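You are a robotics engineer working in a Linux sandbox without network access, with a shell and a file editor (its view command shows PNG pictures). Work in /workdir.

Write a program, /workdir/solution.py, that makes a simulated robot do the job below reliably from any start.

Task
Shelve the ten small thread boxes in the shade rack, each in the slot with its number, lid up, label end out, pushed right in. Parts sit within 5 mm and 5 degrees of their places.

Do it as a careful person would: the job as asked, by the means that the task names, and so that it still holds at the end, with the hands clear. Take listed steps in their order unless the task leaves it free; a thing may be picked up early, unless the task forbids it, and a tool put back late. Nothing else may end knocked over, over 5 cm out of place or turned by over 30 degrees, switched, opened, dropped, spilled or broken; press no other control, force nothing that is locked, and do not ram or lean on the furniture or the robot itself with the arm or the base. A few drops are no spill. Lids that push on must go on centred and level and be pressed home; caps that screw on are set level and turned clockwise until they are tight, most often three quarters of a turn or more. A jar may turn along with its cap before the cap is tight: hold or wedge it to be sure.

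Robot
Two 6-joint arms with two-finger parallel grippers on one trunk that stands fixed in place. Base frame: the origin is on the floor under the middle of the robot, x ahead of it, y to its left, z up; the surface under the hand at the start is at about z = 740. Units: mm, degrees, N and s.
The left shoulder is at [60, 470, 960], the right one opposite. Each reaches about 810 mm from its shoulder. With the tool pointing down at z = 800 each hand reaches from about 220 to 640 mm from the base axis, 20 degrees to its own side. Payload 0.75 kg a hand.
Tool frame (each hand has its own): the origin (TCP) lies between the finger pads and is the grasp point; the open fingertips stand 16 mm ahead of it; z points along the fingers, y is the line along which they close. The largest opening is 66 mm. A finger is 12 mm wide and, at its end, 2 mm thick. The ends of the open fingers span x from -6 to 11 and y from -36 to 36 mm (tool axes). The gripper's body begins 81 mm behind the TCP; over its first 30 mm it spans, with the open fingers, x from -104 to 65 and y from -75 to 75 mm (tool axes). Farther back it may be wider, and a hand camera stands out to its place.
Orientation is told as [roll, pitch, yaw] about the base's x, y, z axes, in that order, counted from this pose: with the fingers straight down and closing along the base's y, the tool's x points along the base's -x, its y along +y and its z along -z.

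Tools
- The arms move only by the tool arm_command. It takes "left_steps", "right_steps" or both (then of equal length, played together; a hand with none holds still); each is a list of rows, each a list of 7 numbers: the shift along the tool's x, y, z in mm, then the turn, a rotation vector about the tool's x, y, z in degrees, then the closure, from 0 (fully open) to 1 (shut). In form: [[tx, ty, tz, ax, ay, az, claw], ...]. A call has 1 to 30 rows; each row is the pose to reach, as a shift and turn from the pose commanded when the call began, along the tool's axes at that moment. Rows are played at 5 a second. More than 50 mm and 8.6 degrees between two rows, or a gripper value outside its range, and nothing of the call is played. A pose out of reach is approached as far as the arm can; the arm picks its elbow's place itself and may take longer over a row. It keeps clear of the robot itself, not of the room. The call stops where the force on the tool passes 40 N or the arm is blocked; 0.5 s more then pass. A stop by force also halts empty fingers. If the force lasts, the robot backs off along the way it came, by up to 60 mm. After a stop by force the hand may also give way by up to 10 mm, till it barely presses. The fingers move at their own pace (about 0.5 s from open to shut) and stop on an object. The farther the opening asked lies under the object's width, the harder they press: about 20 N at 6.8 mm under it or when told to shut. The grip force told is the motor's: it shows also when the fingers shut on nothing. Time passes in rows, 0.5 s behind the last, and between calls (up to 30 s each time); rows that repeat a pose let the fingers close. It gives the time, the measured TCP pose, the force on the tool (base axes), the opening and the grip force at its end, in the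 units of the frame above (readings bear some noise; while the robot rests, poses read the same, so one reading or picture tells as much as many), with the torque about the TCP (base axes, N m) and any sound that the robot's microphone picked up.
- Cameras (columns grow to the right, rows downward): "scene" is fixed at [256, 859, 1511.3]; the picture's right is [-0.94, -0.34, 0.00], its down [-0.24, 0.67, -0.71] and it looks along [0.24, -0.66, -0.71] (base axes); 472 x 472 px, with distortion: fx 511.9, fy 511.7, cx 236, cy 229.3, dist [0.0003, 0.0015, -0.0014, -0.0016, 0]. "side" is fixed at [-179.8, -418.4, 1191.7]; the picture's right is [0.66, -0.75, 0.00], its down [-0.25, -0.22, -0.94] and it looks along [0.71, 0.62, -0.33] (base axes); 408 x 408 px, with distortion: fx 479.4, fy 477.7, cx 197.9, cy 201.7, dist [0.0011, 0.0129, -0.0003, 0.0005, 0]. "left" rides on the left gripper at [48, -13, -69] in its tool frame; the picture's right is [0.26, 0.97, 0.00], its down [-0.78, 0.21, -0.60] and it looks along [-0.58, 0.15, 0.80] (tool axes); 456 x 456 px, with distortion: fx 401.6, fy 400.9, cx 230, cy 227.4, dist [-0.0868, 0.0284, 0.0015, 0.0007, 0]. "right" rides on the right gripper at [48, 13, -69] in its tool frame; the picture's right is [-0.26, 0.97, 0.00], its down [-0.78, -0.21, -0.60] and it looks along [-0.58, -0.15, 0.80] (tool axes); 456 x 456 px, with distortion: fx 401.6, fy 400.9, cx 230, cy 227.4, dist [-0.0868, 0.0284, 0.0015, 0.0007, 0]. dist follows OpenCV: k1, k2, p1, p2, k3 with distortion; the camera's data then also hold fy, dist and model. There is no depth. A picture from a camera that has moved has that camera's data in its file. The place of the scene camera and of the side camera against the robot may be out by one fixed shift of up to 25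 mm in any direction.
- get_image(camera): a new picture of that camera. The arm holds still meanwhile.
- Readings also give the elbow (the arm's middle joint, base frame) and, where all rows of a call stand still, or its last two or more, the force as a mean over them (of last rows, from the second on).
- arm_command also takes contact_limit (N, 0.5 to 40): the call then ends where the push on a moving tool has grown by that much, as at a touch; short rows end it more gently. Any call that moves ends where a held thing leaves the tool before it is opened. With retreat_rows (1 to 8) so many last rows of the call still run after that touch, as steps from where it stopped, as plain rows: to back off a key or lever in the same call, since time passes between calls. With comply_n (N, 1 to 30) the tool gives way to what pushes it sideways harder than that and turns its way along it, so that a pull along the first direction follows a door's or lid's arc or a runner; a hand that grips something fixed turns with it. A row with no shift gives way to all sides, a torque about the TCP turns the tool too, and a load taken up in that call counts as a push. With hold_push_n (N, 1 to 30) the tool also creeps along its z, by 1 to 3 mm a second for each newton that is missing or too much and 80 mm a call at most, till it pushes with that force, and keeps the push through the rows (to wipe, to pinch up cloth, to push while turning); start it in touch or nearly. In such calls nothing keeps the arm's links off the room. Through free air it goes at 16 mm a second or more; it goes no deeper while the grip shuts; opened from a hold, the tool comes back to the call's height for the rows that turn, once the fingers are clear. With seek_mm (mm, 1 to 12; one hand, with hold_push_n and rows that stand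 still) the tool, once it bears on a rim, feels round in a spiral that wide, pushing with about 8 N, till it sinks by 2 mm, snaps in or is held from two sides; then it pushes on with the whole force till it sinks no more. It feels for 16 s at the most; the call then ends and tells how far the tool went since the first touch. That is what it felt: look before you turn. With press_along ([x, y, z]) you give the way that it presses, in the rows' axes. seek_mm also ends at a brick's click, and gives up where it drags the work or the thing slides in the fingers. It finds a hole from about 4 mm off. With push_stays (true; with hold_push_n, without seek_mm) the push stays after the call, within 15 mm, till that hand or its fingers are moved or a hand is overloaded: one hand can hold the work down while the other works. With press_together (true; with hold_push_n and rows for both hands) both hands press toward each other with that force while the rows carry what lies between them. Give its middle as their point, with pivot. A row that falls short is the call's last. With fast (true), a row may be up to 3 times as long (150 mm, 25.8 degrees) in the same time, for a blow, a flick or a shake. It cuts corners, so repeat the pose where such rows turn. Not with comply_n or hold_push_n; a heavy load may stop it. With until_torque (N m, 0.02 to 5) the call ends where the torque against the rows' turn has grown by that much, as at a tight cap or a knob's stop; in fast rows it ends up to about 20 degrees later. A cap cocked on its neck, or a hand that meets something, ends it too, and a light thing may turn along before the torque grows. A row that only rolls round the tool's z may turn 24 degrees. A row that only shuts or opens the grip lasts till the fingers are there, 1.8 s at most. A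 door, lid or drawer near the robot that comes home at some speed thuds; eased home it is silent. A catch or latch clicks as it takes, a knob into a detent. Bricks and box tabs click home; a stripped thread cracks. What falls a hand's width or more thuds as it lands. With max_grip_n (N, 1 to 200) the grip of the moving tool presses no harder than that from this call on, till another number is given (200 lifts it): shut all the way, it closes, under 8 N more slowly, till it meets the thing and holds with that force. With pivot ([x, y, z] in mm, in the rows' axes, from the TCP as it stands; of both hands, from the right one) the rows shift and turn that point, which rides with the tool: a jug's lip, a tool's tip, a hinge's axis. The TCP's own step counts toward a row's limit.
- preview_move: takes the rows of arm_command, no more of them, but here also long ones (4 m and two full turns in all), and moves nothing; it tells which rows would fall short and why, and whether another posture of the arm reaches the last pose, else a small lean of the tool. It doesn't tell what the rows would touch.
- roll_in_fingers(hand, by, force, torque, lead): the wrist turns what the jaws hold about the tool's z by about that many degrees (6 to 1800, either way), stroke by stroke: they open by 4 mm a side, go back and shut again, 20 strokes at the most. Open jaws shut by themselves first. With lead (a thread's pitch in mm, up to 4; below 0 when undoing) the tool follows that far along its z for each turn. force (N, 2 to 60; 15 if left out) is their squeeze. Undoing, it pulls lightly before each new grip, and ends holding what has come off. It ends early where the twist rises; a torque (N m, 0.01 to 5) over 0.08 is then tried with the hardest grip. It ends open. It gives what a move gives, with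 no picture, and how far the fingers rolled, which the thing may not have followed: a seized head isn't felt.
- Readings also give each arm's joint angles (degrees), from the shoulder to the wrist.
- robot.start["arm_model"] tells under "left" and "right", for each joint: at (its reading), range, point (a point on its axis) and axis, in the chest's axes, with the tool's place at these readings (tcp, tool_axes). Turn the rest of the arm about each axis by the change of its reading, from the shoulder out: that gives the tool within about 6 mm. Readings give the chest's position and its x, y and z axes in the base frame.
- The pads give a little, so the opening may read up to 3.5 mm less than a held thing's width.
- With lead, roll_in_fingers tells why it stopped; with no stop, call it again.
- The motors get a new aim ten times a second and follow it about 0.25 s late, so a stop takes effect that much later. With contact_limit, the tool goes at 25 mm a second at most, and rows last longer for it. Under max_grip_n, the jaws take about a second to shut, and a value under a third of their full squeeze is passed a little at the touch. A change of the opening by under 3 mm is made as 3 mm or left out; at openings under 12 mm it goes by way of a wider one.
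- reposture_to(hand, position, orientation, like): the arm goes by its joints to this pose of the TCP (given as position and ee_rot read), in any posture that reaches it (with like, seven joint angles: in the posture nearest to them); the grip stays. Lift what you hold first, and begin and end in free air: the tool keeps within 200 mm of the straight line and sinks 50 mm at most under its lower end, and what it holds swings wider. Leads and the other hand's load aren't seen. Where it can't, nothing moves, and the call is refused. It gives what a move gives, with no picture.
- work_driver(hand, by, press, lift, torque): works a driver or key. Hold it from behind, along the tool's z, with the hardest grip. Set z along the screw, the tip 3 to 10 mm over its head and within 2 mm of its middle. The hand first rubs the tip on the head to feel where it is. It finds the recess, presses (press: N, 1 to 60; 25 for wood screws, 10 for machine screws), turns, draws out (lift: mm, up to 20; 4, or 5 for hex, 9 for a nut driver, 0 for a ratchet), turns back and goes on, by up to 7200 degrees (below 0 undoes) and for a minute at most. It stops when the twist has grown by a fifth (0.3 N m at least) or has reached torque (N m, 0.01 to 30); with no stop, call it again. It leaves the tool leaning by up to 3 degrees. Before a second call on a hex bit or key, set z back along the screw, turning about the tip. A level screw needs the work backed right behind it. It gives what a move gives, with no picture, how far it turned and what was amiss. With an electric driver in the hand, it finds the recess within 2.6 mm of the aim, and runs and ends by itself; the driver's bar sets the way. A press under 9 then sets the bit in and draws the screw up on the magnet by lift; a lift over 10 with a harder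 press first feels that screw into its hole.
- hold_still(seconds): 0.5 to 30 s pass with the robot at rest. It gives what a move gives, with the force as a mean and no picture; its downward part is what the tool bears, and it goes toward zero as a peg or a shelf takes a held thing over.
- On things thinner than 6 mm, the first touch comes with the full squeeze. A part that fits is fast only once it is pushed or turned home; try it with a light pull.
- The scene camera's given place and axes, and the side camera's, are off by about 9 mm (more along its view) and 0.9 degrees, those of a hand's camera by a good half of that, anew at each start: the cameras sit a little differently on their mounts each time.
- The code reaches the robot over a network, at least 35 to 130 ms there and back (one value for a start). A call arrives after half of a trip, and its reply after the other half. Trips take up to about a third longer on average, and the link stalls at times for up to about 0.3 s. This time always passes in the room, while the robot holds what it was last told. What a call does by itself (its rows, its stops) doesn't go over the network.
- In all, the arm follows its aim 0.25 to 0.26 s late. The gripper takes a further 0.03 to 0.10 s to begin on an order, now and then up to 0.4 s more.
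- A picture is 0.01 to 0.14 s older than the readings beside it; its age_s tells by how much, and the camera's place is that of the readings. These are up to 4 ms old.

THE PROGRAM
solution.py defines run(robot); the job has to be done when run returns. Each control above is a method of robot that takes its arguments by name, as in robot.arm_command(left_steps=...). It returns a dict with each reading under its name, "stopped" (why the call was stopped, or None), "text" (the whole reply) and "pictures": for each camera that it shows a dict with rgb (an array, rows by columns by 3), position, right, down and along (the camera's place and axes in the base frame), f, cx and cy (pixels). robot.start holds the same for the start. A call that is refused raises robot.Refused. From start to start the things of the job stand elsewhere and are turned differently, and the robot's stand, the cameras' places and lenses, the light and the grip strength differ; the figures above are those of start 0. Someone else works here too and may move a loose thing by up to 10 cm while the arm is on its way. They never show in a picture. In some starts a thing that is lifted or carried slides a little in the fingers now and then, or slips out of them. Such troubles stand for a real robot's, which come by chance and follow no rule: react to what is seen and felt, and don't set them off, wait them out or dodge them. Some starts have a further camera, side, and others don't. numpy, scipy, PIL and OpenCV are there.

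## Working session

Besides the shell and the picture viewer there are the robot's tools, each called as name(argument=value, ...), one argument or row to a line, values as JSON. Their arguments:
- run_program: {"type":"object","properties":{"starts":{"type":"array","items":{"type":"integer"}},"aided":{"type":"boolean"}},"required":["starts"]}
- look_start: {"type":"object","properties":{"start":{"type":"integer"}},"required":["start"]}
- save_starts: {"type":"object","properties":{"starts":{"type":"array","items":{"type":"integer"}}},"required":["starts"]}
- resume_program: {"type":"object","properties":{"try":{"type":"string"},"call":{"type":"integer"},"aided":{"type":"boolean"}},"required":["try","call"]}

Start 0 reads:
time_s: 0.0
left_position: [334.8, 116.3, 1051.7]
left_ee_rot: [0.5, 0.5, -0.1]
left_ft_force: [0.4, 0.3, 0.6]
left_moment: [0.05, -0.01, -0.03]
left_gripper_width: 65.9
left_grasp_force: 0.0
left_joint angles: [52.1, 18.4, 0.0, 66.6, 0.1, 95.6, 52.0]
left_elbow: [153.0, 350.0, 1226.1]
right_position: [330.8, -127.2, 1053.8]
right_ee_rot: [-0.7, 0.4, 0.0]
right_ft_force: [0.6, -1.0, -0.9]
right_moment: [0.0, 0.0, -0.03]
right_gripper_width: 65.9
right_grasp_force: 0.0
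right_joint angles: [51.7, 16.1, 0.0, 69.8, -0.1, 95.0, 51.6]
right_elbow: [147.1, -360.1, 1232.1]
chest position: [-0.1, -0.1, 959.9]
chest axes: [[1.0, 0.0, 0.0], [0.0, 1.0, 0.0], [0.0, 0.0, 1.0]]
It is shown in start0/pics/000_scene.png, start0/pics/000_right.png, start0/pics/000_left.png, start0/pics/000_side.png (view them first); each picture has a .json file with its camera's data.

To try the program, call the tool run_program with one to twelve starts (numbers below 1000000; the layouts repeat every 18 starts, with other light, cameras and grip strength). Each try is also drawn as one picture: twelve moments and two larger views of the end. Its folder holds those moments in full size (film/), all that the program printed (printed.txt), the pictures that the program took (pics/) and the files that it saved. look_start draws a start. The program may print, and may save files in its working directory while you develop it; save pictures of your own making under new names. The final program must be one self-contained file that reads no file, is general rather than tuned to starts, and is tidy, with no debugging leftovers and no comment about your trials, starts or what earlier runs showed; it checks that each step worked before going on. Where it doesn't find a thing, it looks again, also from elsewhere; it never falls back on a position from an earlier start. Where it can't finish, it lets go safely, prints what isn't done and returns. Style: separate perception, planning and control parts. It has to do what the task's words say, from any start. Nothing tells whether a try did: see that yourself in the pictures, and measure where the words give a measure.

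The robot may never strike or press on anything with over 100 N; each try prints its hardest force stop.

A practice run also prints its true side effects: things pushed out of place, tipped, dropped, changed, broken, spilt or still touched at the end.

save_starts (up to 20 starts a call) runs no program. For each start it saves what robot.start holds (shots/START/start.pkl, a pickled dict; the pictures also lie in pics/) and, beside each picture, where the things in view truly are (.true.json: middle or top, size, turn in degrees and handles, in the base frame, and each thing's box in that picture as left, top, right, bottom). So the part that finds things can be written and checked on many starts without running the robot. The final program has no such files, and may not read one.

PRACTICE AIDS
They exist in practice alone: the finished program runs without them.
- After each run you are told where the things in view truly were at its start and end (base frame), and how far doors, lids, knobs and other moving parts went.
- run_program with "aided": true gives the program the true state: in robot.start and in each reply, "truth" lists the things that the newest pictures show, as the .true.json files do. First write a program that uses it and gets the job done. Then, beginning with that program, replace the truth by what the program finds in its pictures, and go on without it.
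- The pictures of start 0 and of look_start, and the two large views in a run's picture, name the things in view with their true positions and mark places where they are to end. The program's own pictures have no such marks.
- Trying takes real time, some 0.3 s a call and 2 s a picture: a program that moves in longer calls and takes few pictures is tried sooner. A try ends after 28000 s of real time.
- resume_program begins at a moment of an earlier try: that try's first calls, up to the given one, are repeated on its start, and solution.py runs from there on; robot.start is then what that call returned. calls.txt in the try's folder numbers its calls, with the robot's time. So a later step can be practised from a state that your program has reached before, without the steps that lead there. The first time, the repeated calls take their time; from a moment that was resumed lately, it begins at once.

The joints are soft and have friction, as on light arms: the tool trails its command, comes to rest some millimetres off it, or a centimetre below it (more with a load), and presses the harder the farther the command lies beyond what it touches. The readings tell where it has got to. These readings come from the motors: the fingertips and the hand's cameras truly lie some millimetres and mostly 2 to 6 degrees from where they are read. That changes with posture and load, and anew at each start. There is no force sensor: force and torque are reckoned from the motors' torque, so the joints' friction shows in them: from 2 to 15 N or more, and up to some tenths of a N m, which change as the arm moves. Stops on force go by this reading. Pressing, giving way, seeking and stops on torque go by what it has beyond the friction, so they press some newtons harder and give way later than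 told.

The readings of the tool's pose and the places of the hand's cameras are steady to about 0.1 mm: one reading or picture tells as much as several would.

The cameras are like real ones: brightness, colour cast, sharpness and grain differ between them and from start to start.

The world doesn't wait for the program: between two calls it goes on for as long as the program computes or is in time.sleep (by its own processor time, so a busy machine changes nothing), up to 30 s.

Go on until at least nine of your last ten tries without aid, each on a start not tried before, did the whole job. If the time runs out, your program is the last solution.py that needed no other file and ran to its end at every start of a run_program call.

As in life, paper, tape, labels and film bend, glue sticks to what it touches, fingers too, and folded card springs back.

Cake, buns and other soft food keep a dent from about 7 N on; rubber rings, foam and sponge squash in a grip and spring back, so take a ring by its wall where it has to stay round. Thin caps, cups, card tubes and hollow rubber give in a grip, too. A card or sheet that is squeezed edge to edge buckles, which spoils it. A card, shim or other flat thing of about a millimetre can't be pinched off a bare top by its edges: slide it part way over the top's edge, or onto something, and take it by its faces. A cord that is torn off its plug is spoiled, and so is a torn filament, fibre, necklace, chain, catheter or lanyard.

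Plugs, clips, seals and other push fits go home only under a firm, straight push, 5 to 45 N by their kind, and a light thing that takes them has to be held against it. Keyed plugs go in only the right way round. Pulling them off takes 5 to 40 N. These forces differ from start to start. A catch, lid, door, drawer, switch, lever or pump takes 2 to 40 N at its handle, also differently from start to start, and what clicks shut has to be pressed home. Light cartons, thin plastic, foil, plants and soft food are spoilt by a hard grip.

```bash
cd /workdir; ls -laR . | head -50; cat start0/pics/*.json; nproc; free -g; python3 -c "import numpy, scipy, cv2, PIL; print(numpy.__version__, scipy.__version__, cv2.__version__, PIL.__version__)"; python3 --version
```

```text
.:
total 16
drwxr-xr-x  4 agent agent 4096 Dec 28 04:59 .
drwxr-xr-x 22 root  root  4096 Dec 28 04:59 ..
drwxr-xr-x  2 agent agent 4096 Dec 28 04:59 pics
drwxr-xr-x  3 agent agent 4096 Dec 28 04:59 start0

./pics:
total 8
drwxr-xr-x 2 agent agent 4096 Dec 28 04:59 .
drwxr-xr-x 4 agent agent 4096 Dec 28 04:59 ..

./start0:
total 12
drwxr-xr-x 3 agent agent 4096 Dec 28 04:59 .
drwxr-xr-x 4 agent agent 4096 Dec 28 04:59 ..
drwxr-xr-x 2 agent agent 4096 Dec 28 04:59 pics

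./start0/pics:
total 1176
drwxr-xr-x 2 agent agent   4096 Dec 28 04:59 .
drwxr-xr-x 3 agent agent   4096 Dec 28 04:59 ..
-rw-r--r-- 1 agent agent    274 Jan  1  1970 000_left.json
-rw-r--r-- 1 agent agent 297327 Jan  1  1970 000_left.png
-rw-r--r-- 1 agent agent    276 Jan  1  1970 000_right.json
-rw-r--r-- 1 agent agent 276388 Jan  1  1970 000_right.png
-rw-r--r-- 1 agent agent    276 Jan  1  1970 000_scene.json
-rw-r--r-- 1 agent agent 354633 Jan  1  1970 000_scene.png
-rw-r--r-- 1 agent agent    276 Jan  1  1970 000_side.json
-rw-r--r-- 1 agent agent 244023 Jan  1  1970 000_side.png
{"position": [287.4, 102.5, 1121.1], "right": [-0.2542, 0.9671, 0.0098], "down": [0.7803, 0.1991, 0.5928], "along": [0.5714, 0.1583, -0.8053], "f": 401.6, "cx": 230.0, "cy": 227.4, "fy": 400.9, "dist": [-0.0868, 0.0284, 0.0015, 0.0007, 0], "model": "radial", "age_s": 0.054}{"position": [282.4, -112.5, 1123.0], "right": [0.255, 0.9668, -0.0131], "down": [0.7797, -0.1977, 0.5941], "along": [0.5718, -0.1617, -0.8043], "f": 401.6, "cx": 230.0, "cy": 227.4, "fy": 400.9, "dist": [-0.0868, 0.0284, 0.0015, 0.0007, 0], "model": "radial", "age_s": 0.055}{"position": [256.0, 859.0, 1511.3], "right": [-0.9398, -0.3416, 0.0], "down": [-0.2422, 0.6664, -0.7052], "along": [0.2409, -0.6627, -0.7091], "f": 511.9, "cx": 236.0, "cy": 229.3, "fy": 511.7, "dist": [0.0003, 0.0015, -0.0014, -0.0016, 0], "model": "radial", "age_s": 0.021}{"position": [-179.8, -418.4, 1191.7], "right": [0.6597, -0.7515, 0.0], "down": [-0.2497, -0.2192, -0.9432], "along": [0.7088, 0.6222, -0.3323], "f": 479.4, "cx": 197.9, "cy": 201.7, "fy": 477.7, "dist": [0.0011, 0.0129, -0.0003, 0.0005, 0], "model": "radial", "age_s": 0.032}2
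               total        used        free      shared  buff/cache   available
Mem:               3           0           3           0           0           3
Swap:              0           0           0
2.3.5 1.16.1 4.12.0 12.3.0
Python 3.13.15
```

View /workdir/start0/pics/000_scene.png

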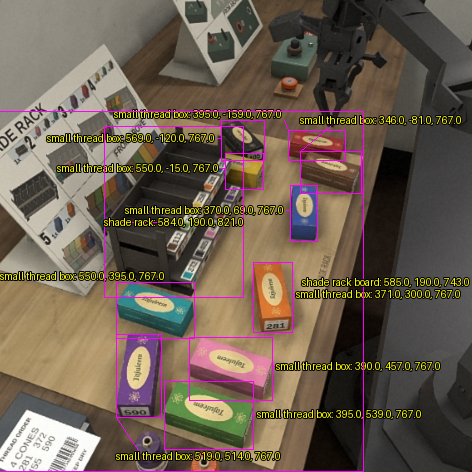

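View /workdir/start0/pics/000_right.png

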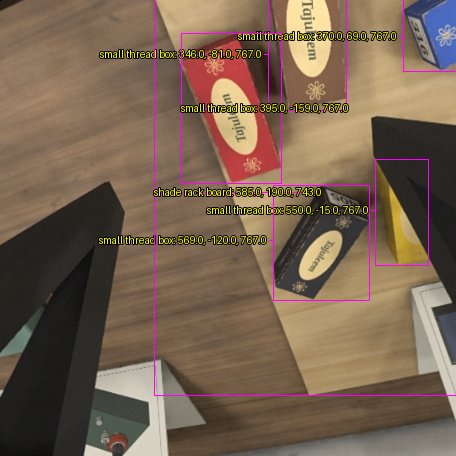

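View /workdir/start0/pics/000_left.png

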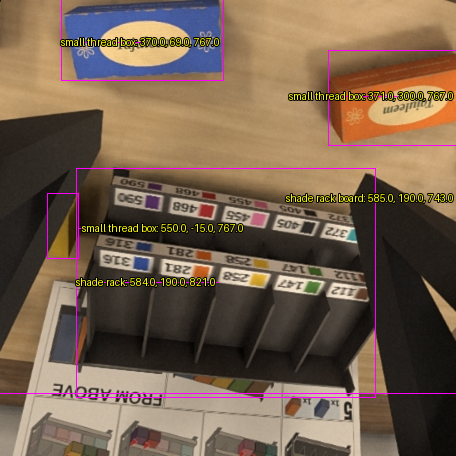

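View /workdir/start0/pics/000_side.png

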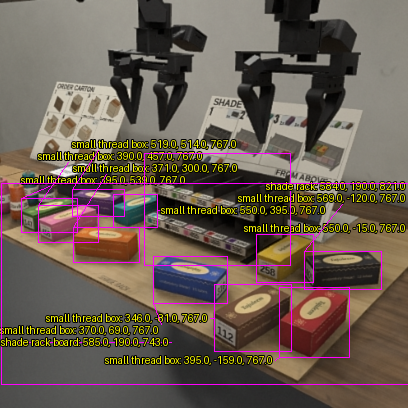

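save_starts(
  starts=[0,1,2,3,4,5,6,7,8,9,10,11,12,13,14,15,16,17],
)

```text
shots/0: start.pkl, pics/000_scene.true.json, pics/000_right.true.json, pics/000_left.true.json, pics/000_side.true.json
shots/1: start.pkl, pics/000_scene.true.json, pics/000_right.true.json, pics/000_left.true.json, pics/000_side.true.json
shots/2: start.pkl, pics/000_scene.true.json, pics/000_right.true.json, pics/000_left.true.json, pics/000_side.true.json
shots/3: start.pkl, pics/000_scene.true.json, pics/000_right.true.json, pics/000_left.true.json, pics/000_side.true.json
shots/4: start.pkl, pics/000_scene.true.json, pics/000_right.true.json, pics/000_left.true.json, pics/000_side.true.json
shots/5: start.pkl, pics/000_scene.true.json, pics/000_right.true.json, pics/000_left.true.json, pics/000_side.true.json
shots/6: start.pkl, pics/000_scene.true.json, pics/000_right.true.json, pics/000_left.true.json, pics/000_side.true.json
shots/7: start.pkl, pics/000_scene.true.json, pics/000_right.true.json, pics/000_left.true.json, pics/000_side.true.json
shots/8: start.pkl, pics/000_scene.true.json, pics/000_right.true.json, pics/000_left.true.json, pics/000_side.true.json
shots/9: start.pkl, pics/000_scene.true.json, pics/000_right.true.json, pics/000_left.true.json, pics/000_side.true.json
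shots/10: start.pkl, pics/000_scene.true.json, pics/000_right.true.json, pics/000_left.true.json, pics/000_side.true.json
shots/11: start.pkl, pics/000_scene.true.json, pics/000_right.true.json, pics/000_left.true.json, pics/000_side.true.json
shots/12: start.pkl, pics/000_scene.true.json, pics/000_right.true.json, pics/000_left.true.json, pics/000_side.true.json
shots/13: start.pkl, pics/000_scene.true.json, pics/000_right.true.json, pics/000_left.true.json, pics/000_side.true.json
shots/14: start.pkl, pics/000_scene.true.json, pics/000_right.true.json, pics/000_left.true.json, pics/000_side.true.json
shots/15: start.pkl, pics/000_scene.true.json, pics/000_right.true.json, pics/000_left.true.json, pics/000_side.true.json
shots/16: start.pkl, pics/000_scene.true.json, pics/000_right.true.json, pics/000_left.true.json, pics/000_side.true.json
shots/17: start.pkl, pics/000_scene.true.json, pics/000_right.true.json, pics/000_left.true.json, pics/000_side.true.json
```

look_start(
  start=1,
)

```text
time_s: 0.0
left_position: [301.2, 186.8, 1096.8]
left_ee_rot: [0.4, 0.2, -0.1]
left_ft_force: [-0.4, 0.2, 0.3]
left_moment: [0.06, 0.03, -0.02]
left_gripper_width: 66.0
left_grasp_force: 0.1
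left_joint angles: [49.6, 3.2, 0.0, 79.0, 0.0, 98.2, 49.5]
left_elbow: [109.8, 411.9, 1255.9]
right_position: [279.9, -77.1, 1092.5]
right_ee_rot: [-0.5, 0.2, 0.1]
right_ft_force: [-1.0, 0.5, 0.4]
right_moment: [-0.02, -0.02, -0.01]
right_gripper_width: 66.0
right_grasp_force: 0.0
right_joint angles: [60.8, 20.5, 0.0, 55.5, 0.0, 104.5, 60.6]
right_elbow: [138.9, -329.0, 1219.9]
chest position: [0.2, 0.0, 959.9]
chest axes: [[1.0, 0.0, 0.0], [0.0, 1.0, 0.0], [0.0, 0.0, 1.0]]
pictures: runs/002_start1/pics/000_scene.png, runs/002_start1/pics/000_right.png, runs/002_start1/pics/000_left.png, runs/002_start1/pics/000_side.png
```

```bash
cd /workdir; ls shots/0 shots/0/pics; cat shots/0/pics/000_scene.true.json; python3 - <<'E'
import pickle
d=pickle.load(open('shots/0/start.pkl','rb'))
for k,v in d.items():
    if k=='pictures':
        for c,p in v.items():
            print(c,{kk:(vv if kk!='rgb' else vv.shape) for kk,vv in p.items()})
    else: print(k,repr(v))
E
```

```text
shots/0:
pics
start.pkl

shots/0/pics:
000_left.json
000_left.png
000_left.true.json
000_right.json
000_right.png
000_right.true.json
000_scene.json
000_scene.png
000_scene.true.json
000_side.json
000_side.png
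000_side.true.json
{"time_s": 0.0, "things": [{"name": "small thread box", "centre": [346.0, -81.0, 767.0], "size": [50.0, 120.0, 42.0], "yaw": -97.0, "tilt": 0, "foot_top_z": [746.0, 788.0], "box": [300, 151, 361, 193]}, {"name": "small thread box", "centre": [395.0, 539.0, 767.0], "size": [50.0, 120.0, 42.0], "yaw": -89.0, "tilt": 0, "foot_top_z": [746.0, 788.0], "box": [164, 381, 253, 449]}, {"name": "small thread box", "centre": [550.0, -15.0, 767.0], "size": [50.0, 120.0, 42.0], "yaw": -91.0, "tilt": 0, "foot_top_z": [746.0, 788.0], "box": [225, 153, 263, 189]}, {"name": "small thread box", "centre": [371.0, 300.0, 767.0], "size": [50.0, 120.0, 42.0], "yaw": -155.0, "tilt": 0, "foot_top_z": [746.0, 788.0], "box": [253, 262, 292, 332]}, {"name": "small thread box", "centre": [370.0, 69.0, 767.0], "size": [50.0, 120.0, 42.0], "yaw": 14.0, "tilt": 0, "foot_top_z": [746.0, 788.0], "box": [290, 185, 317, 241]}, {"name": "small thread box", "centre": [550.0, 395.0, 767.0], "size": [50.0, 120.0, 42.0], "yaw": 89.0, "tilt": 0, "foot_top_z": [746.0, 788.0], "box": [116, 282, 194, 338]}, {"name": "small thread box", "centre": [569.0, -120.0, 767.0], "size": [50.0, 120.0, 42.0], "yaw": -131.0, "tilt": 0, "foot_top_z": [746.0, 788.0], "box": [221, 120, 264, 160]}, {"name": "small thread box", "centre": [390.0, 457.0, 767.0], "size": [50.0, 120.0, 42.0], "yaw": -90.0, "tilt": 0, "foot_top_z": [746.0, 788.0], "box": [189, 337, 272, 400]}, {"name": "small thread box", "centre": [395.0, -159.0, 767.0], "size": [50.0, 120.0, 42.0], "yaw": 91.0, "tilt": 0, "foot_top_z": [746.0, 788.0], "box": [288, 130, 345, 160]}, {"name": "small thread box", "centre": [519.0, 514.0, 767.0], "size": [50.0, 120.0, 42.0], "yaw": -160.0, "tilt": 0, "foot_top_z": [746.0, 788.0], "box": [116, 334, 161, 417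]}, {"name": "shade rack", "centre": [584.0, 190.0, 821.0], "size": [289.0, 148.0, 150.0], "yaw": -90.0, "tilt": 0, "foot_top_z": [746.0, 896.0], "box": [104, 126, 243, 297]}, {"name": "shade rack board", "centre": [585.0, 190.0, 743.0], "size": [770.0, 600.0, 6.0], "yaw": -90.0, "tilt": 0, "foot_top_z": [740.0, 746.0], "box": [-11, 111, 363, 471]}]}stopped None
text 'time_s: 0.0\nleft_position: [334.8, 116.3, 1051.7]\nleft_ee_rot: [0.5, 0.5, -0.1]\nleft_ft_force: [0.4, 0.3, 0.6]\nleft_moment: [0.05, -0.01, -0.03]\nleft_gripper_width: 65.9\nleft_grasp_force: 0.0\nleft_joint angles: [52.1, 18.4, 0.0, 66.6, 0.1, 95.6, 52.0]\nleft_elbow: [153.0, 350.0, 1226.1]\nright_position: [330.8, -127.2, 1053.8]\nright_ee_rot: [-0.7, 0.4, 0.0]\nright_ft_force: [0.6, -1.0, -0.9]\nright_moment: [0.0, 0.0, -0.03]\nright_gripper_width: 65.9\nright_grasp_force: 0.0\nright_joint angles: [51.7, 16.1, 0.0, 69.8, -0.1, 95.0, 51.6]\nright_elbow: [147.1, -360.1, 1232.1]\nchest position: [-0.1, -0.1, 959.9]\nchest axes: [[1.0, 0.0, 0.0], [0.0, 1.0, 0.0], [0.0, 0.0, 1.0]]'
time_s 0.0
left_position [334.8, 116.3, 1051.7]
left_ee_rot [0.5, 0.5, -0.1]
left_ft_force [0.4, 0.3, 0.6]
left_moment [0.05, -0.01, -0.03]
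left_gripper_width 65.9
left_grasp_force 0.0
left_joint angles [52.1, 18.4, 0.0, 66.6, 0.1, 95.6, 52.0]
left_elbow [153.0, 350.0, 1226.1]
right_position [330.8, -127.2, 1053.8]
right_ee_rot [-0.7, 0.4, 0.0]
right_ft_force [0.6, -1.0, -0.9]
right_moment [0.0, 0.0, -0.03]
right_gripper_width 65.9
right_grasp_force 0.0
right_joint angles [51.7, 16.1, 0.0, 69.8, -0.1, 95.0, 51.6]
right_elbow [147.1, -360.1, 1232.1]
chest position [-0.1, -0.1, 959.9]
chest axes [[1.0, 0.0, 0.0], [0.0, 1.0, 0.0], [0.0, 0.0, 1.0]]
scene {'position': array([ 256. ,  859. , 1511.3]), 'right': array([-0.9398, -0.3416,  0.    ]), 'down': array([-0.2422,  0.6664, -0.7052]), 'along': array([ 0.2409, -0.6627, -0.7091]), 'f': 511.9, 'cx': 236.0, 'cy': 229.3, 'fy': 511.7, 'dist': array([ 0.0003,  0.0015, -0.0014, -0.0016,  0.    ]), 'model': 'radial', 'age_s': 0.021, 'rgb': (472, 472, 3)}
right {'position': array([ 282.4, -112.5, 1123. ]), 'right': array([ 0.255 ,  0.9668, -0.0131]), 'down': array([ 0.7797, -0.1977,  0.5941]), 'along': array([ 0.5718, -0.1617, -0.8043]), 'f': 401.6, 'cx': 230.0, 'cy': 227.4, 'fy': 400.9, 'dist': array([-0.0868,  0.0284,  0.0015,  0.0007,  0.    ]), 'model': 'radial', 'age_s': 0.055, 'rgb': (456, 456, 3)}
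left {'position': array([ 287.4,  102.5, 1121.1]), 'right': array([-0.2542,  0.9671,  0.0098]), 'down': array([0.7803, 0.1991, 0.5928]), 'along': array([ 0.5714,  0.1583, -0.8053]), 'f': 401.6, 'cx': 230.0, 'cy': 227.4, 'fy': 400.9, 'dist': array([-0.0868,  0.0284,  0.0015,  0.0007,  0.    ]), 'model': 'radial', 'age_s': 0.054, 'rgb': (456, 456, 3)}
side {'position': array([-179.8, -418.4, 1191.7]), 'right': array([ 0.6597, -0.7515,  0.    ]), 'down': array([-0.2497, -0.2192, -0.9432]), 'along': array([ 0.7088,  0.6222, -0.3323]), 'f': 479.4, 'cx': 197.9, 'cy': 201.7, 'fy': 477.7, 'dist': array([ 0.0011,  0.0129, -0.0003,  0.0005,  0.    ]), 'model': 'radial', 'age_s': 0.032, 'rgb': (408, 408, 3)}
arm_model {'left': {'at': [52.12, 18.45, 0.01, 66.64, 0.1, 95.6, 51.98], 'range': [[-175.0, 175.0], [-104.0, 70.0], [0.0, 0.0], [2.0, 178.0], [-175.0, 175.0], [-105.0, 126.0], [-175.0, 175.0]], 'point': [[60.0, 470.0, -48.1], [60.0, 470.0, 0.0], [60.0, 470.0, 0.0], [153.0, 350.5, 265.7], [275.3, 193.2, 282.9], [336.5, 114.5, 291.4], [335.6, 115.4, 186.7]], 'axis': [[0.0, 0.0, -1.0], [0.7894, 0.6139, 0.0], [0.0, 0.0, 0.0], [0.7894, 0.6139, 0.0], [-0.6117, 0.7865, -0.0856], [0.7894, 0.6138, -0.0017], [0.0087, -0.0085, 0.9999]], 'slides': [False, False, False, False, False, False, False], 'tcp': [334.8, 116.2, 91.7], 'tool_axes': [[-1.0, 0.0018, 0.008], [0.0018, 1.0, 0.0085], [-0.0079, 0.0085, -0.9999]]}, 'right': {'at': [51.73, 16.09, 0.0, 69.75, -0.05, 94.96, 51.63], 'range': [[-175.0, 175.0], [-104.0, 70.0], [0.0, 0.0], [2.0, 178.0], [-175.0, 175.0], [-105.0, 126.0], [-175.0, 175.0]], 'point': [[60.0, -470.0, -48.0], [60.0, -470.0, 0.0], [60.0, -470.0, 0.0], [146.9, -359.8, 271.7], [270.5, -203.2, 286.3], [332.3, -124.9, 293.5], [331.4, -126.1, 188.8]], 'axis': [[0.0, 0.0, 1.0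], [-0.7851, 0.6194, 0.0], [0.0, 0.0, 0.0], [-0.7851, 0.6194, 0.0], [0.6178, 0.783, 0.0725], [-0.785, 0.6195, -0.0009], [-0.008, -0.0116, -0.9999]], 'slides': [False, False, False, False, False, False, False], 'tcp': [330.8, -127.2, 93.8], 'tool_axes': [[-1.0, -0.0008, 0.0072], [-0.0009, 0.9999, -0.0115], [-0.0072, -0.0116, -0.9999]]}}
```

View /workdir/runs/002_start1/pics/000_scene.png

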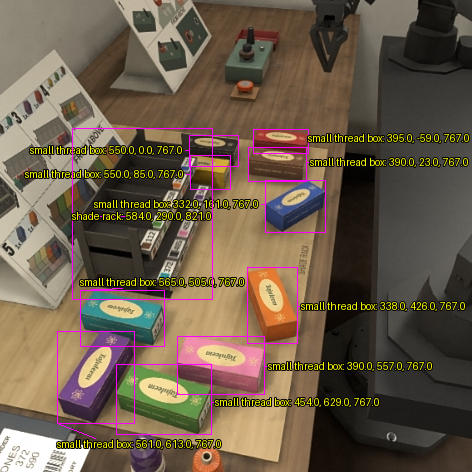

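```bash
cd /workdir; python3 - <<'E'
import pickle,json
for s in range(18):
    d=pickle.load(open(f'shots/{s}/start.pkl','rb'))
    print('---',s,d['left_position'],d['right_position'],d['chest position'], d['arm_model']['left']['point'][1],d['arm_model']['right']['point'][1])
    for c,p in d['pictures'].items():
        print('   ',c,p['position'],p['along'],p['f'],p['rgb'].shape, p['dist'])
    t=json.load(open(f'shots/{s}/pics/000_scene.true.json'))['things']
    print('   ',[(x['name'][-5:],x['centre'][:2],x['yaw']) for x in t])
E
mkdir -p v; python3 - <<'E'
import cv2,numpy as np
for c in ['scene','left','right','side']:
    im=cv2.imread(f'/workdir/shots/0/pics/000_{c}.png')
    cv2.imwrite(f'/workdir/v/s0_{c}.png',cv2.resize(im,None,fx=2.5,fy=2.5,interpolation=cv2.INTER_CUBIC))
E
```

```text
--- 0 [334.8, 116.3, 1051.7] [330.8, -127.2, 1053.8] [-0.1, -0.1, 959.9] [60.0, 470.0, 0.0] [60.0, -470.0, 0.0]
    scene [ 256.   859.  1511.3] [ 0.2409 -0.6627 -0.7091] 511.9 (472, 472, 3) [ 0.0003  0.0015 -0.0014 -0.0016  0.    ]
    right [ 282.4 -112.5 1123. ] [ 0.5718 -0.1617 -0.8043] 401.6 (456, 456, 3) [-0.0868  0.0284  0.0015  0.0007  0.    ]
    left [ 287.4  102.5 1121.1] [ 0.5714  0.1583 -0.8053] 401.6 (456, 456, 3) [-0.0868  0.0284  0.0015  0.0007  0.    ]
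    side [-179.8 -418.4 1191.7] [ 0.7088  0.6222 -0.3323] 479.4 (408, 408, 3) [ 0.0011  0.0129 -0.0003  0.0005  0.    ]
    [('d box', [346.0, -81.0], -97.0), ('d box', [395.0, 539.0], -89.0), ('d box', [550.0, -15.0], -91.0), ('d box', [371.0, 300.0], -155.0), ('d box', [370.0, 69.0], 14.0), ('d box', [550.0, 395.0], 89.0), ('d box', [569.0, -120.0], -131.0), ('d box', [390.0, 457.0], -90.0), ('d box', [395.0, -159.0], 91.0), ('d box', [519.0, 514.0], -160.0), (' rack', [584.0, 190.0], -90.0), ('board', [585.0, 190.0], -90.0)]
--- 1 [301.2, 186.8, 1096.8] [279.9, -77.1, 1092.5] [0.2, 0.0, 959.9] [60.0, 470.0, 0.0] [60.0, -470.0, 0.0]
    scene [ 254.8 1010.  1465.7] [ 0.1523 -0.7422 -0.6526] 526.7 (472, 472, 3) [ 0.0003  0.0015 -0.0014 -0.0016  0.    ]
    right [ 230.6  -63.8 1161.8] [ 0.5745 -0.1574 -0.8033] 401.6 (456, 456, 3) [-0.0868  0.0284  0.0015  0.0007  0.    ]
    left [ 254.1  173.2 1166.1] [ 0.5737  0.1581 -0.8036] 401.6 (456, 456, 3) [-0.0868  0.0284  0.0015  0.0007  0.    ]
    side [-233.9 1755.6 1350.8] [ 0.3764 -0.8875 -0.2658] 556.1 (408, 408, 3) [ 0.0011  0.0129 -0.0003  0.0005  0.    ]
    [('d box', [390.0, 23.0], -90.0), ('d box', [454.0, 629.0], -97.0), ('d box', [550.0, 85.0], -91.0), ('d box', [338.0, 426.0], 26.0), ('d box', [332.0, 161.0], -37.0), ('d box', [565.0, 505.0], -93.0), ('d box', [550.0, 0.0], -89.0), ('d box', [390.0, 557.0], -90.0), ('d box', [395.0, -59.0], 91.0), ('d box', [561.0, 613.0], -6.0), (' rack', [584.0, 290.0], -90.0)]
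--- 2 [323.6, 144.4, 1055.7] [261.5, -125.8, 1079.3] [0.2, -0.0, 959.9] [60.0, 470.0, 0.0] [60.0, -470.0, 0.0]
    scene [-233.6 1399.  1787. ] [ 0.3828 -0.7315 -0.5643] 649.8 (472, 472, 3) [ 0.0003  0.0015 -0.0014 -0.0016  0.    ]
    right [ 215.3 -111.7 1148.5] [ 0.5726 -0.1608 -0.8039] 401.6 (456, 456, 3) [-0.0868  0.0284  0.0015  0.0007  0.    ]
    left [ 275.7  130.9 1125. ] [ 0.5713  0.1592 -0.8051] 401.6 (456, 456, 3) [-0.0868  0.0284  0.0015  0.0007  0.    ]
    side [ 257.7 -664.4 1150.1] [ 0.1478  0.9323 -0.3302] 428.2 (408, 408, 3) [ 0.0011  0.0129 -0.0003  0.0005  0.    ]
    [('d box', [390.0, -77.0], -90.0), ('d box', [343.0, 539.0], -98.0), ('d box', [550.0, -15.0], -91.0), ('d box', [340.0, 322.0], -83.0), ('d box', [341.0, 54.0], -83.0), ('d box', [550.0, 395.0], 89.0), ('d box', [529.0, -121.0], -43.0), ('d box', [359.0, 450.0], 101.0), ('d box', [413.0, -180.0], -16.0), ('d box', [550.0, 480.0], -89.0), (' rack', [584.0, 190.0], -90.0), ('board', [585.0, 190.0], -90.0)]
--- 3 [373.0, 188.9, 1019.7] [278.2, -81.6, 1050.9] [0.1, 0.0, 959.9] [60.0, 470.0, 0.0] [60.0, -470.0, 0.0]
    scene [ 172.   894.1 1436.1] [ 0.3096 -0.698  -0.6457] 484.6 (472, 472, 3) [ 0.0003  0.0015 -0.0014 -0.0016  0.    ]
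    right [ 231.4  -69.4 1120. ] [ 0.5734 -0.1614 -0.8033] 401.6 (456, 456, 3) [-0.0868  0.0284  0.0015  0.0007  0.    ]
    left [ 326.   176.4 1089.2] [ 0.5701  0.1587 -0.8061] 401.6 (456, 456, 3) [-0.0868  0.0284  0.0015  0.0007  0.    ]
    side [ 102.1 -546.5 1102.9] [ 0.4449  0.8554 -0.2653] 487.3 (408, 408, 3) [ 0.0011  0.0129 -0.0003  0.0005  0.    ]
    [('d box', [440.0, -27.0], -90.0), ('d box', [445.0, 589.0], -89.0), ('d box', [600.0, 35.0], -91.0), ('d box', [402.0, 350.0], 175.0), ('d box', [402.0, 110.0], -65.0), ('d box', [600.0, 445.0], 89.0), ('d box', [566.0, -71.0], -159.0), ('d box', [392.0, 485.0], -115.0), ('d box', [394.0, -120.0], 78.0), ('d box', [615.0, 533.0], 84.0), (' rack', [634.0, 240.0], -90.0), ('board', [635.0, 240.0], -90.0)]
--- 4 [362.3, 208.3, 1042.1] [274.8, -92.7, 1089.9] [0.1, -0.1, 960.0] [60.0, 470.0, 0.0] [60.0, -470.0, 0.0]
    scene [ 199.7 1008.4 1458.2] [ 0.2485 -0.7183 -0.6499] 514.7 (472, 472, 3) [ 0.0003  0.0015 -0.0014 -0.0016  0.    ]
    right [ 226.2  -78.9 1159.1] [ 0.5717 -0.1602 -0.8047] 401.6 (456, 456, 3) [-0.0868  0.0284  0.0015  0.0007  0.    ]
    left [ 315.6  194.4 1111.4] [ 0.5689  0.1586 -0.807 ] 401.6 (456, 456, 3) [-0.0868  0.0284  0.0015  0.0007  0.    ]
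    side [ -62.1 1756.9 1544.5] [ 0.3043 -0.8658 -0.3973] 556.1 (408, 408, 3) [ 0.0011  0.0129 -0.0003  0.0005  0.    ]
    [('d box', [390.0, 23.0], -90.0), ('d box', [398.0, 652.0], -88.0), ('d box', [529.0, 69.0], 177.0), ('d box', [420.0, 392.0], 37.0), ('d box', [446.0, 197.0], -14.0), ('d box', [550.0, 495.0], 89.0), ('d box', [582.0, -40.0], -98.0), ('d box', [390.0, 557.0], -90.0), ('d box', [395.0, -59.0], 91.0), ('d box', [561.0, 633.0], 122.0), (' rack', [584.0, 290.0], -90.0), ('board', [585.0, 290.0], -90.0)]
--- 5 [266.7, 115.3, 1079.6] [336.0, -110.9, 1019.3] [0.1, 0.0, 960.0] [60.0, 470.0, 0.0] [60.0, -470.0, 0.0]
    scene [  59.2  901.6 1911.1] [ 0.2278 -0.5251 -0.82  ] 647.3 (472, 472, 3) [ 0.0003  0.0015 -0.0014 -0.0016  0.    ]
    right [ 290.6  -97.2 1088.7] [ 0.5716 -0.1633 -0.8042] 401.6 (456, 456, 3) [-0.0868  0.0284  0.0015  0.0007  0.    ]
    left [ 215.9  101.7 1146.7] [ 0.5722  0.1587 -0.8046] 401.6 (456, 456, 3) [-0.0868  0.0284  0.0015  0.0007  0.    ]
    side [  41.2 1309.2 1367.4] [ 0.3221 -0.8548 -0.407 ] 556.1 (408, 408, 3) [ 0.0011  0.0129 -0.0003  0.0005  0.    ]
    [('d box', [340.0, -27.0], -90.0), ('d box', [345.0, 589.0], -89.0), ('d box', [500.0, 35.0], -91.0), ('d box', [337.0, 388.0], -100.0), ('d box', [352.0, 97.0], 32.0), ('d box', [500.0, 445.0], 89.0), ('d box', [504.0, -93.0], -35.0), ('d box', [366.0, 506.0], -86.0), ('d box', [341.0, -122.0], 58.0), ('d box', [500.0, 530.0], -89.0), ('wheel', [485.0, -380.0], 0.0), (' rack', [534.0, 240.0], -90.0), ('block', [485.0, -380.0], -90.0), ('board', [535.0, 240.0], -90.0)]
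--- 6 [314.8, 163.0, 1094.2] [267.7, -110.9, 1064.0] [-0.2, -0.0, 960.0] [60.0, 470.0, 0.0] [60.0, -470.0, 0.0]
    scene [ 106.7  823.7 1552.5] [ 0.381  -0.5583 -0.737 ] 530.5 (472, 472, 3) [ 0.0003  0.0015 -0.0014 -0.0016  0.    ]
    right [ 221.5  -99.  1133.3] [ 0.5748 -0.1571 -0.8031] 401.6 (456, 456, 3) [-0.0868  0.0284  0.0015  0.0007  0.    ]
    left [ 267.4  150.5 1163.7] [ 0.5718  0.1614 -0.8044] 401.6 (456, 456, 3) [-0.0868  0.0284  0.0015  0.0007  0.    ]
    side [ 115.3 -581.6 1085.2] [ 0.3327  0.915  -0.2282] 459.6 (408, 408, 3) [ 0.0011  0.0129 -0.0003  0.0005  0.    ]
    [('d box', [357.0, 5.0], -68.0), ('d box', [395.0, 589.0], -89.0), ('d box', [550.0, 35.0], -91.0), ('d box', [382.0, 391.0], 36.0), ('d box', [414.0, 127.0], 134.0), ('d box', [550.0, 445.0], 89.0), ('d box', [550.0, -50.0], -89.0), ('d box', [390.0, 507.0], -90.0), ('d box', [395.0, -109.0], 91.0), ('d box', [562.0, 560.0], -74.0), (' rack', [584.0, 240.0], -90.0)]
--- 7 [261.0, 126.3, 1103.4] [365.2, -203.2, 1019.3] [-0.0, -0.1, 959.9] [60.0, 470.0, 0.0] [60.0, -470.0, 0.0]
    scene [ 114.2  751.6 1576.9] [ 0.3138 -0.5677 -0.7611] 478.5 (472, 472, 3) [ 0.0003  0.0015 -0.0014 -0.0016  0.    ]
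    right [ 316.5 -190.1 1088.7] [ 0.5696 -0.1584 -0.8065] 401.6 (456, 456, 3) [-0.0868  0.0284  0.0015  0.0007  0.    ]
    left [ 214.2  112.5 1172.7] [ 0.5722  0.1591 -0.8045] 401.6 (456, 456, 3) [-0.0868  0.0284  0.0015  0.0007  0.    ]
    side [ 235.7 -670.3 1143.5] [ 0.1947  0.9355 -0.2949] 465.7 (408, 408, 3) [ 0.0011  0.0129 -0.0003  0.0005  0.    ]
    [('d box', [390.0, -77.0], -90.0), ('d box', [395.0, 539.0], -89.0), ('d box', [550.0, -15.0], -91.0), ('d box', [355.0, 339.0], 87.0), ('d box', [454.0, 92.0], -174.0), ('d box', [550.0, 395.0], 89.0), ('d box', [550.0, -100.0], -89.0), ('d box', [390.0, 457.0], -90.0), ('d box', [395.0, -159.0], 91.0), ('d box', [566.0, 505.0], 36.0), ('wheel', [535.0, -430.0], 0.0), ('block', [535.0, -430.0], -90.0), ('d nut', [555.0, -550.0], -90.0), ('wheel', [555.0, -550.0], 0.0)]
--- 8 [347.6, 70.3, 1019.0] [303.0, -184.2, 1130.2] [-0.1, 0.0, 960.0] [60.0, 470.0, 0.0] [60.0, -470.0, 0.0]
    scene [  37.5  843.8 1403.7] [ 0.3568 -0.7273 -0.5863] 465.1 (472, 472, 3) [ 0.0003  0.0015 -0.0014 -0.0016  0.    ]
    right [ 255.9 -169.7 1199.4] [ 0.5715 -0.1589 -0.8051] 401.6 (456, 456, 3) [-0.0868  0.0284  0.0015  0.0007  0.    ]
    left [ 299.6   56.4 1088.4] [ 0.5711  0.1605 -0.805 ] 401.6 (456, 456, 3) [-0.0868  0.0284  0.0015  0.0007  0.    ]
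    side [  84.3 -705.2 1108.3] [ 0.3918  0.8854 -0.25  ] 524.1 (408, 408, 3) [ 0.0011  0.0129 -0.0003  0.0005  0.    ]
    [('d box', [340.0, -127.0], -90.0), ('d box', [345.0, 489.0], -89.0), ('d box', [500.0, -65.0], -91.0), ('d box', [328.0, 254.0], 155.0), ('d box', [294.0, 23.0], 13.0), ('d box', [500.0, 345.0], 89.0), ('d box', [493.0, -185.0], 31.0), ('d box', [340.0, 407.0], -90.0), ('d box', [345.0, -209.0], 91.0), ('d box', [535.0, 436.0], -59.0), (' rack', [534.0, 140.0], -90.0), ('board', [535.0, 140.0], -90.0), ('aflet', [734.0, 140.0], -90.0)]
--- 9 [302.8, 183.8, 1096.4] [342.1, -90.9, 1019.4] [0.2, -0.2, 960.1] [60.0, 470.0, 0.0] [60.0, -470.0, 0.0]
    scene [ 261.8  961.1 1455. ] [ 0.168  -0.7156 -0.678 ] 498.3 (472, 472, 3) [ 0.0003  0.0015 -0.0014 -0.0016  0.    ]
    right [ 292.7  -77.7 1088.5] [ 0.5724 -0.1628 -0.8037] 401.6 (456, 456, 3) [-0.0868  0.0284  0.0015  0.0007  0.    ]
    left [ 256.   170.2 1165.8] [ 0.5715  0.158  -0.8052] 401.6 (456, 456, 3) [-0.0868  0.0284  0.0015  0.0007  0.    ]
    side [-406.2 1509.6 1596.5] [ 0.4992 -0.7496 -0.4346] 556.1 (408, 408, 3) [ 0.0011  0.0129 -0.0003  0.0005  0.    ]
    [('d box', [390.0, 23.0], -90.0), ('d box', [395.0, 639.0], -89.0), ('d box', [550.0, 85.0], -91.0), ('d box', [344.0, 489.0], 95.0), ('d box', [368.0, 148.0], -27.0), ('d box', [577.0, 495.0], -112.0), ('d box', [539.0, -48.0], -130.0), ('d box', [390.0, 557.0], -90.0), ('d box', [355.0, -78.0], 148.0), ('d box', [550.0, 580.0], -89.0), ('wheel', [535.0, -330.0], 0.0), ('block', [535.0, -330.0], -90.0), (' rack', [584.0, 290.0], -90.0)]
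--- 10 [260.6, 127.8, 1084.9] [276.7, -86.3, 1058.3] [0.0, 0.1, 960.1] [60.0, 470.0, 0.0] [60.0, -470.0, 0.0]
    scene [  63.5  805.2 1541.6] [ 0.4199 -0.5478 -0.7236] 531.1 (472, 472, 3) [ 0.0003  0.0015 -0.0014 -0.0016  0.    ]
    right [ 228.1  -71.4 1127.4] [ 0.5733 -0.1615 -0.8033] 401.6 (456, 456, 3) [-0.0868  0.0284  0.0015  0.0007  0.    ]
    left [ 212.8  113.9 1154.3] [ 0.5727  0.1588 -0.8042] 401.6 (456, 456, 3) [-0.0868  0.0284  0.0015  0.0007  0.    ]
    side [-123.1 -417.1 1163. ] [ 0.6546  0.6895 -0.31  ] 510.9 (408, 408, 3) [ 0.0011  0.0129 -0.0003  0.0005  0.    ]
    [('d box', [390.0, -27.0], -90.0), ('d box', [395.0, 589.0], -89.0), ('d box', [550.0, 35.0], -91.0), ('d box', [393.0, 334.0], 65.0), ('d box', [402.0, 117.0], -139.0), ('d box', [580.0, 463.0], -96.0), ('d box', [535.0, -67.0], -127.0), ('d box', [390.0, 507.0], -90.0), ('d box', [395.0, -109.0], 91.0), ('d box', [541.0, 569.0], 47.0), (' rack', [584.0, 240.0], -90.0)]
--- 11 [341.1, 94.9, 1018.7] [313.4, -164.9, 1095.4] [0.0, 0.1, 960.0] [60.0, 470.0, 0.0] [60.0, -470.0, 0.0]
    scene [  29.7  832.6 1452.5] [ 0.4137 -0.6582 -0.629 ] 473.1 (472, 472, 3) [ 0.0003  0.0015 -0.0014 -0.0016  0.    ]
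    right [ 266.3 -150.2 1164.8] [ 0.5709 -0.1573 -0.8058] 401.6 (456, 456, 3) [-0.0868  0.0284  0.0015  0.0007  0.    ]
    left [ 293.6   81.2 1088.3] [ 0.569   0.1604 -0.8065] 401.6 (456, 456, 3) [-0.0868  0.0284  0.0015  0.0007  0.    ]
    side [ -87.9 1655.5 1507.7] [ 0.2954 -0.8793 -0.3736] 556.1 (408, 408, 3) [ 0.0011  0.0129 -0.0003  0.0005  0.    ]
    [('d box', [390.0, -77.0], -90.0), ('d box', [395.0, 539.0], -89.0), ('d box', [550.0, -15.0], -91.0), ('d box', [412.0, 371.0], 76.0), ('d box', [357.0, 61.0], -80.0), ('d box', [550.0, 395.0], 89.0), ('d box', [509.0, -135.0], 15.0), ('d box', [390.0, 457.0], -90.0), ('d box', [395.0, -159.0], 91.0), ('d box', [541.0, 520.0], 160.0), (' rack', [584.0, 190.0], -90.0), ('board', [585.0, 190.0], -90.0)]
--- 12 [278.4, 81.4, 1081.4] [319.6, -152.2, 1019.7] [0.1, -0.1, 960.0] [60.0, 470.0, 0.0] [60.0, -470.0, 0.0]
    scene [ 113.2  820.3 1455.8] [ 0.4123 -0.6584 -0.6297] 548.6 (472, 472, 3) [ 0.0003  0.0015 -0.0014 -0.0016  0.    ]
    right [ 271.3 -140.8 1088.9] [ 0.5717 -0.158  -0.8051] 401.6 (456, 456, 3) [-0.0868  0.0284  0.0015  0.0007  0.    ]
    left [ 231.8   68.4 1150.8] [ 0.5719  0.163  -0.804 ] 401.6 (456, 456, 3) [-0.0868  0.0284  0.0015  0.0007  0.    ]
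    side [-271.7 2142.1 1300.9] [ 0.3164 -0.9329 -0.1719] 556.1 (408, 408, 3) [ 0.0011  0.0129 -0.0003  0.0005  0.    ]
    [('d box', [390.0, -127.0], -90.0), ('d box', [452.0, 500.0], -95.0), ('d box', [550.0, -65.0], -91.0), ('d box', [383.0, 254.0], -136.0), ('d box', [429.0, 37.0], -62.0), ('d box', [525.0, 348.0], 85.0), ('d box', [583.0, -168.0], 110.0), ('d box', [390.0, 407.0], -90.0), ('d box', [395.0, -209.0], 91.0), ('d box', [566.0, 478.0], 170.0), (' rack', [584.0, 140.0], -90.0)]
--- 13 [310.2, 171.4, 1113.0] [324.5, -140.8, 1020.3] [-0.0, -0.1, 959.9] [60.0, 470.0, 0.0] [60.0, -470.0, 0.0]
    scene [ 277.6 -612.8 1098. ] [ 0.1437  0.9583 -0.2469] 512.5 (472, 472, 3) [ 0.0003  0.0015 -0.0014 -0.0016  0.    ]
    right [ 278.4 -128.8 1089.4] [ 0.5731 -0.1583 -0.8041] 401.6 (456, 456, 3) [-0.0868  0.0284  0.0015  0.0007  0.    ]
    left [ 262.7  158.9 1182.5] [ 0.5724  0.1578 -0.8047] 401.6 (456, 456, 3) [-0.0868  0.0284  0.0015  0.0007  0.    ]
    side [ 217.2 1052.6 1233.3] [ 0.2548 -0.8752 -0.4111] 456.4 (408, 408, 3) [ 0.0011  0.0129 -0.0003  0.0005  0.    ]
    [('d box', [390.0, -27.0], -90.0), ('d box', [395.0, 589.0], -89.0), ('d box', [550.0, 35.0], -91.0), ('d box', [331.0, 363.0], -5.0), ('d box', [428.0, 86.0], -156.0), ('d box', [550.0, 445.0], 89.0), ('d box', [550.0, -50.0], -89.0), ('d box', [390.0, 507.0], -90.0), ('d box', [395.0, -109.0], 91.0), ('d box', [559.0, 565.0], 170.0), ('wheel', [535.0, -380.0], 0.0), ('block', [535.0, -380.0], -90.0), (' rack', [584.0, 240.0], -90.0)]
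--- 14 [337.6, 108.0, 1019.9] [269.2, -109.0, 1071.9] [0.1, 0.1, 960.0] [60.0, 470.0, 0.0] [60.0, -470.0, 0.0]
    scene [-217.8 1430.5 1751.3] [ 0.3782 -0.7538 -0.5374] 649.8 (472, 472, 3) [ 0.0003  0.0015 -0.0014 -0.0016  0.    ]
    right [ 221.6  -94.  1141.2] [ 0.573  -0.1624 -0.8033] 401.6 (456, 456, 3) [-0.0868  0.0284  0.0015  0.0007  0.    ]
    left [ 289.5   94.5 1089.2] [ 0.5741  0.156  -0.8039] 401.6 (456, 456, 3) [-0.0868  0.0284  0.0015  0.0007  0.    ]
    side [  62.6 -920.1 1315. ] [ 0.308   0.8812 -0.3585] 556.1 (408, 408, 3) [ 0.0011  0.0129 -0.0003  0.0005  0.    ]
    [('d box', [390.0, -77.0], -90.0), ('d box', [395.0, 539.0], -89.0), ('d box', [581.0, -12.0], 90.0), ('d box', [373.0, 270.0], 59.0), ('d box', [365.0, 111.0], 7.0), ('d box', [550.0, 395.0], 89.0), ('d box', [550.0, -100.0], -89.0), ('d box', [390.0, 457.0], -90.0), ('d box', [355.0, -170.0], 77.0), ('d box', [550.0, 480.0], -89.0), (' rack', [584.0, 190.0], -90.0), ('board', [585.0, 190.0], -90.0)]
--- 15 [363.8, 207.1, 1019.8] [341.8, -89.6, 1018.7] [0.1, 0.0, 959.8] [60.0, 470.0, 0.0] [60.0, -470.0, 0.0]
    scene [ 236.7  886.3 1479.8] [ 0.2175 -0.6657 -0.7138] 495.1 (472, 472, 3) [ 0.0003  0.0015 -0.0014 -0.0016  0.    ]
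    right [ 293.7  -77.7 1088.1] [ 0.5708 -0.1608 -0.8052] 401.6 (456, 456, 3) [-0.0868  0.0284  0.0015  0.0007  0.    ]
    left [ 316.9  194.1 1089.2] [ 0.5728  0.1593 -0.8041] 401.6 (456, 456, 3) [-0.0868  0.0284  0.0015  0.0007  0.    ]
    side [-122.5 -416.7 1146.9] [ 0.6176  0.7229 -0.3098] 486.8 (408, 408, 3) [ 0.0011  0.0129 -0.0003  0.0005  0.    ]
    [('d box', [340.0, -27.0], -90.0), ('d box', [345.0, 589.0], -89.0), ('d box', [500.0, 35.0], -91.0), ('d box', [340.0, 425.0], -91.0), ('d box', [336.0, 110.0], 97.0), ('d box', [500.0, 445.0], 89.0), ('d box', [500.0, -50.0], -89.0), ('d box', [340.0, 507.0], -90.0), ('d box', [345.0, -109.0], 91.0), ('d box', [500.0, 530.0], -89.0), (' rack', [534.0, 240.0], -90.0), ('board', [535.0, 240.0], -90.0), ('wheel', [485.0, -380.0], 0.0), ('aflet', [734.0, 240.0], -90.0), ('block', [485.0, -380.0], -90.0)]
--- 16 [314.2, 163.1, 1106.1] [280.1, -75.2, 1059.1] [0.0, -0.0, 959.8] [60.0, 470.0, 0.0] [60.0, -470.0, 0.0]
    scene [  -5.7  828.7 1430.8] [ 0.3978 -0.6511 -0.6463] 473.7 (472, 472, 3) [ 0.0003  0.0015 -0.0014 -0.0016  0.    ]
    right [ 232.3  -62.9 1128.3] [ 0.5728 -0.1612 -0.8037] 401.6 (456, 456, 3) [-0.0868  0.0284  0.0015  0.0007  0.    ]
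    left [ 267.4  150.1 1175.5] [ 0.5711  0.1586 -0.8055] 401.6 (456, 456, 3) [-0.0868  0.0284  0.0015  0.0007  0.    ]
    side [-213.2 -352.3 1151.1] [ 0.7251  0.6207 -0.2983] 448.6 (408, 408, 3) [ 0.0011  0.0129 -0.0003  0.0005  0.    ]
    [('d box', [340.0, -27.0], -90.0), ('d box', [345.0, 589.0], -89.0), ('d box', [500.0, 35.0], -91.0), ('d box', [368.0, 363.0], -95.0), ('d box', [364.0, 115.0], 173.0), ('d box', [500.0, 445.0], 89.0), ('d box', [492.0, -90.0], 136.0), ('d box', [261.0, 470.0], -1.0), ('d box', [345.0, -109.0], 91.0), ('d box', [500.0, 530.0], -89.0), (' rack', [534.0, 240.0], -90.0), ('board', [535.0, 240.0], -90.0)]
--- 17 [338.0, 106.3, 1019.5] [331.7, -123.2, 1018.7] [-0.0, -0.0, 960.1] [60.0, 470.0, 0.0] [60.0, -470.0, 0.0]
    scene [ 242.7  786.7 1573.9] [ 0.18   -0.609  -0.7725] 504.0 (472, 472, 3) [ 0.0003  0.0015 -0.0014 -0.0016  0.    ]
    right [ 283.  -110.7 1088.4] [ 0.5692 -0.1593 -0.8066] 401.6 (456, 456, 3) [-0.0868  0.0284  0.0015  0.0007  0.    ]
    left [ 291.2   92.7 1088.8] [ 0.5697  0.1606 -0.8061] 401.6 (456, 456, 3) [-0.0868  0.0284  0.0015  0.0007  0.    ]
    side [ 111.6 -618.8 1095.1] [ 0.354   0.8801 -0.3164] 491.2 (408, 408, 3) [ 0.0011  0.0129 -0.0003  0.0005  0.    ]
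    [('d box', [390.0, -77.0], -90.0), ('d box', [395.0, 539.0], -89.0), ('d box', [550.0, -15.0], -91.0), ('d box', [429.0, 288.0], 21.0), ('d box', [396.0, 85.0], 103.0), ('d box', [550.0, 395.0], 89.0), ('d box', [550.0, -100.0], -89.0), ('d box', [389.0, 434.0], 145.0), ('d box', [350.0, -155.0], -100.0), ('d box', [551.0, 500.0], 153.0), (' rack', [584.0, 190.0], -90.0), ('board', [585.0, 190.0], -90.0), ('wheel', [535.0, -430.0], 0.0)]
```

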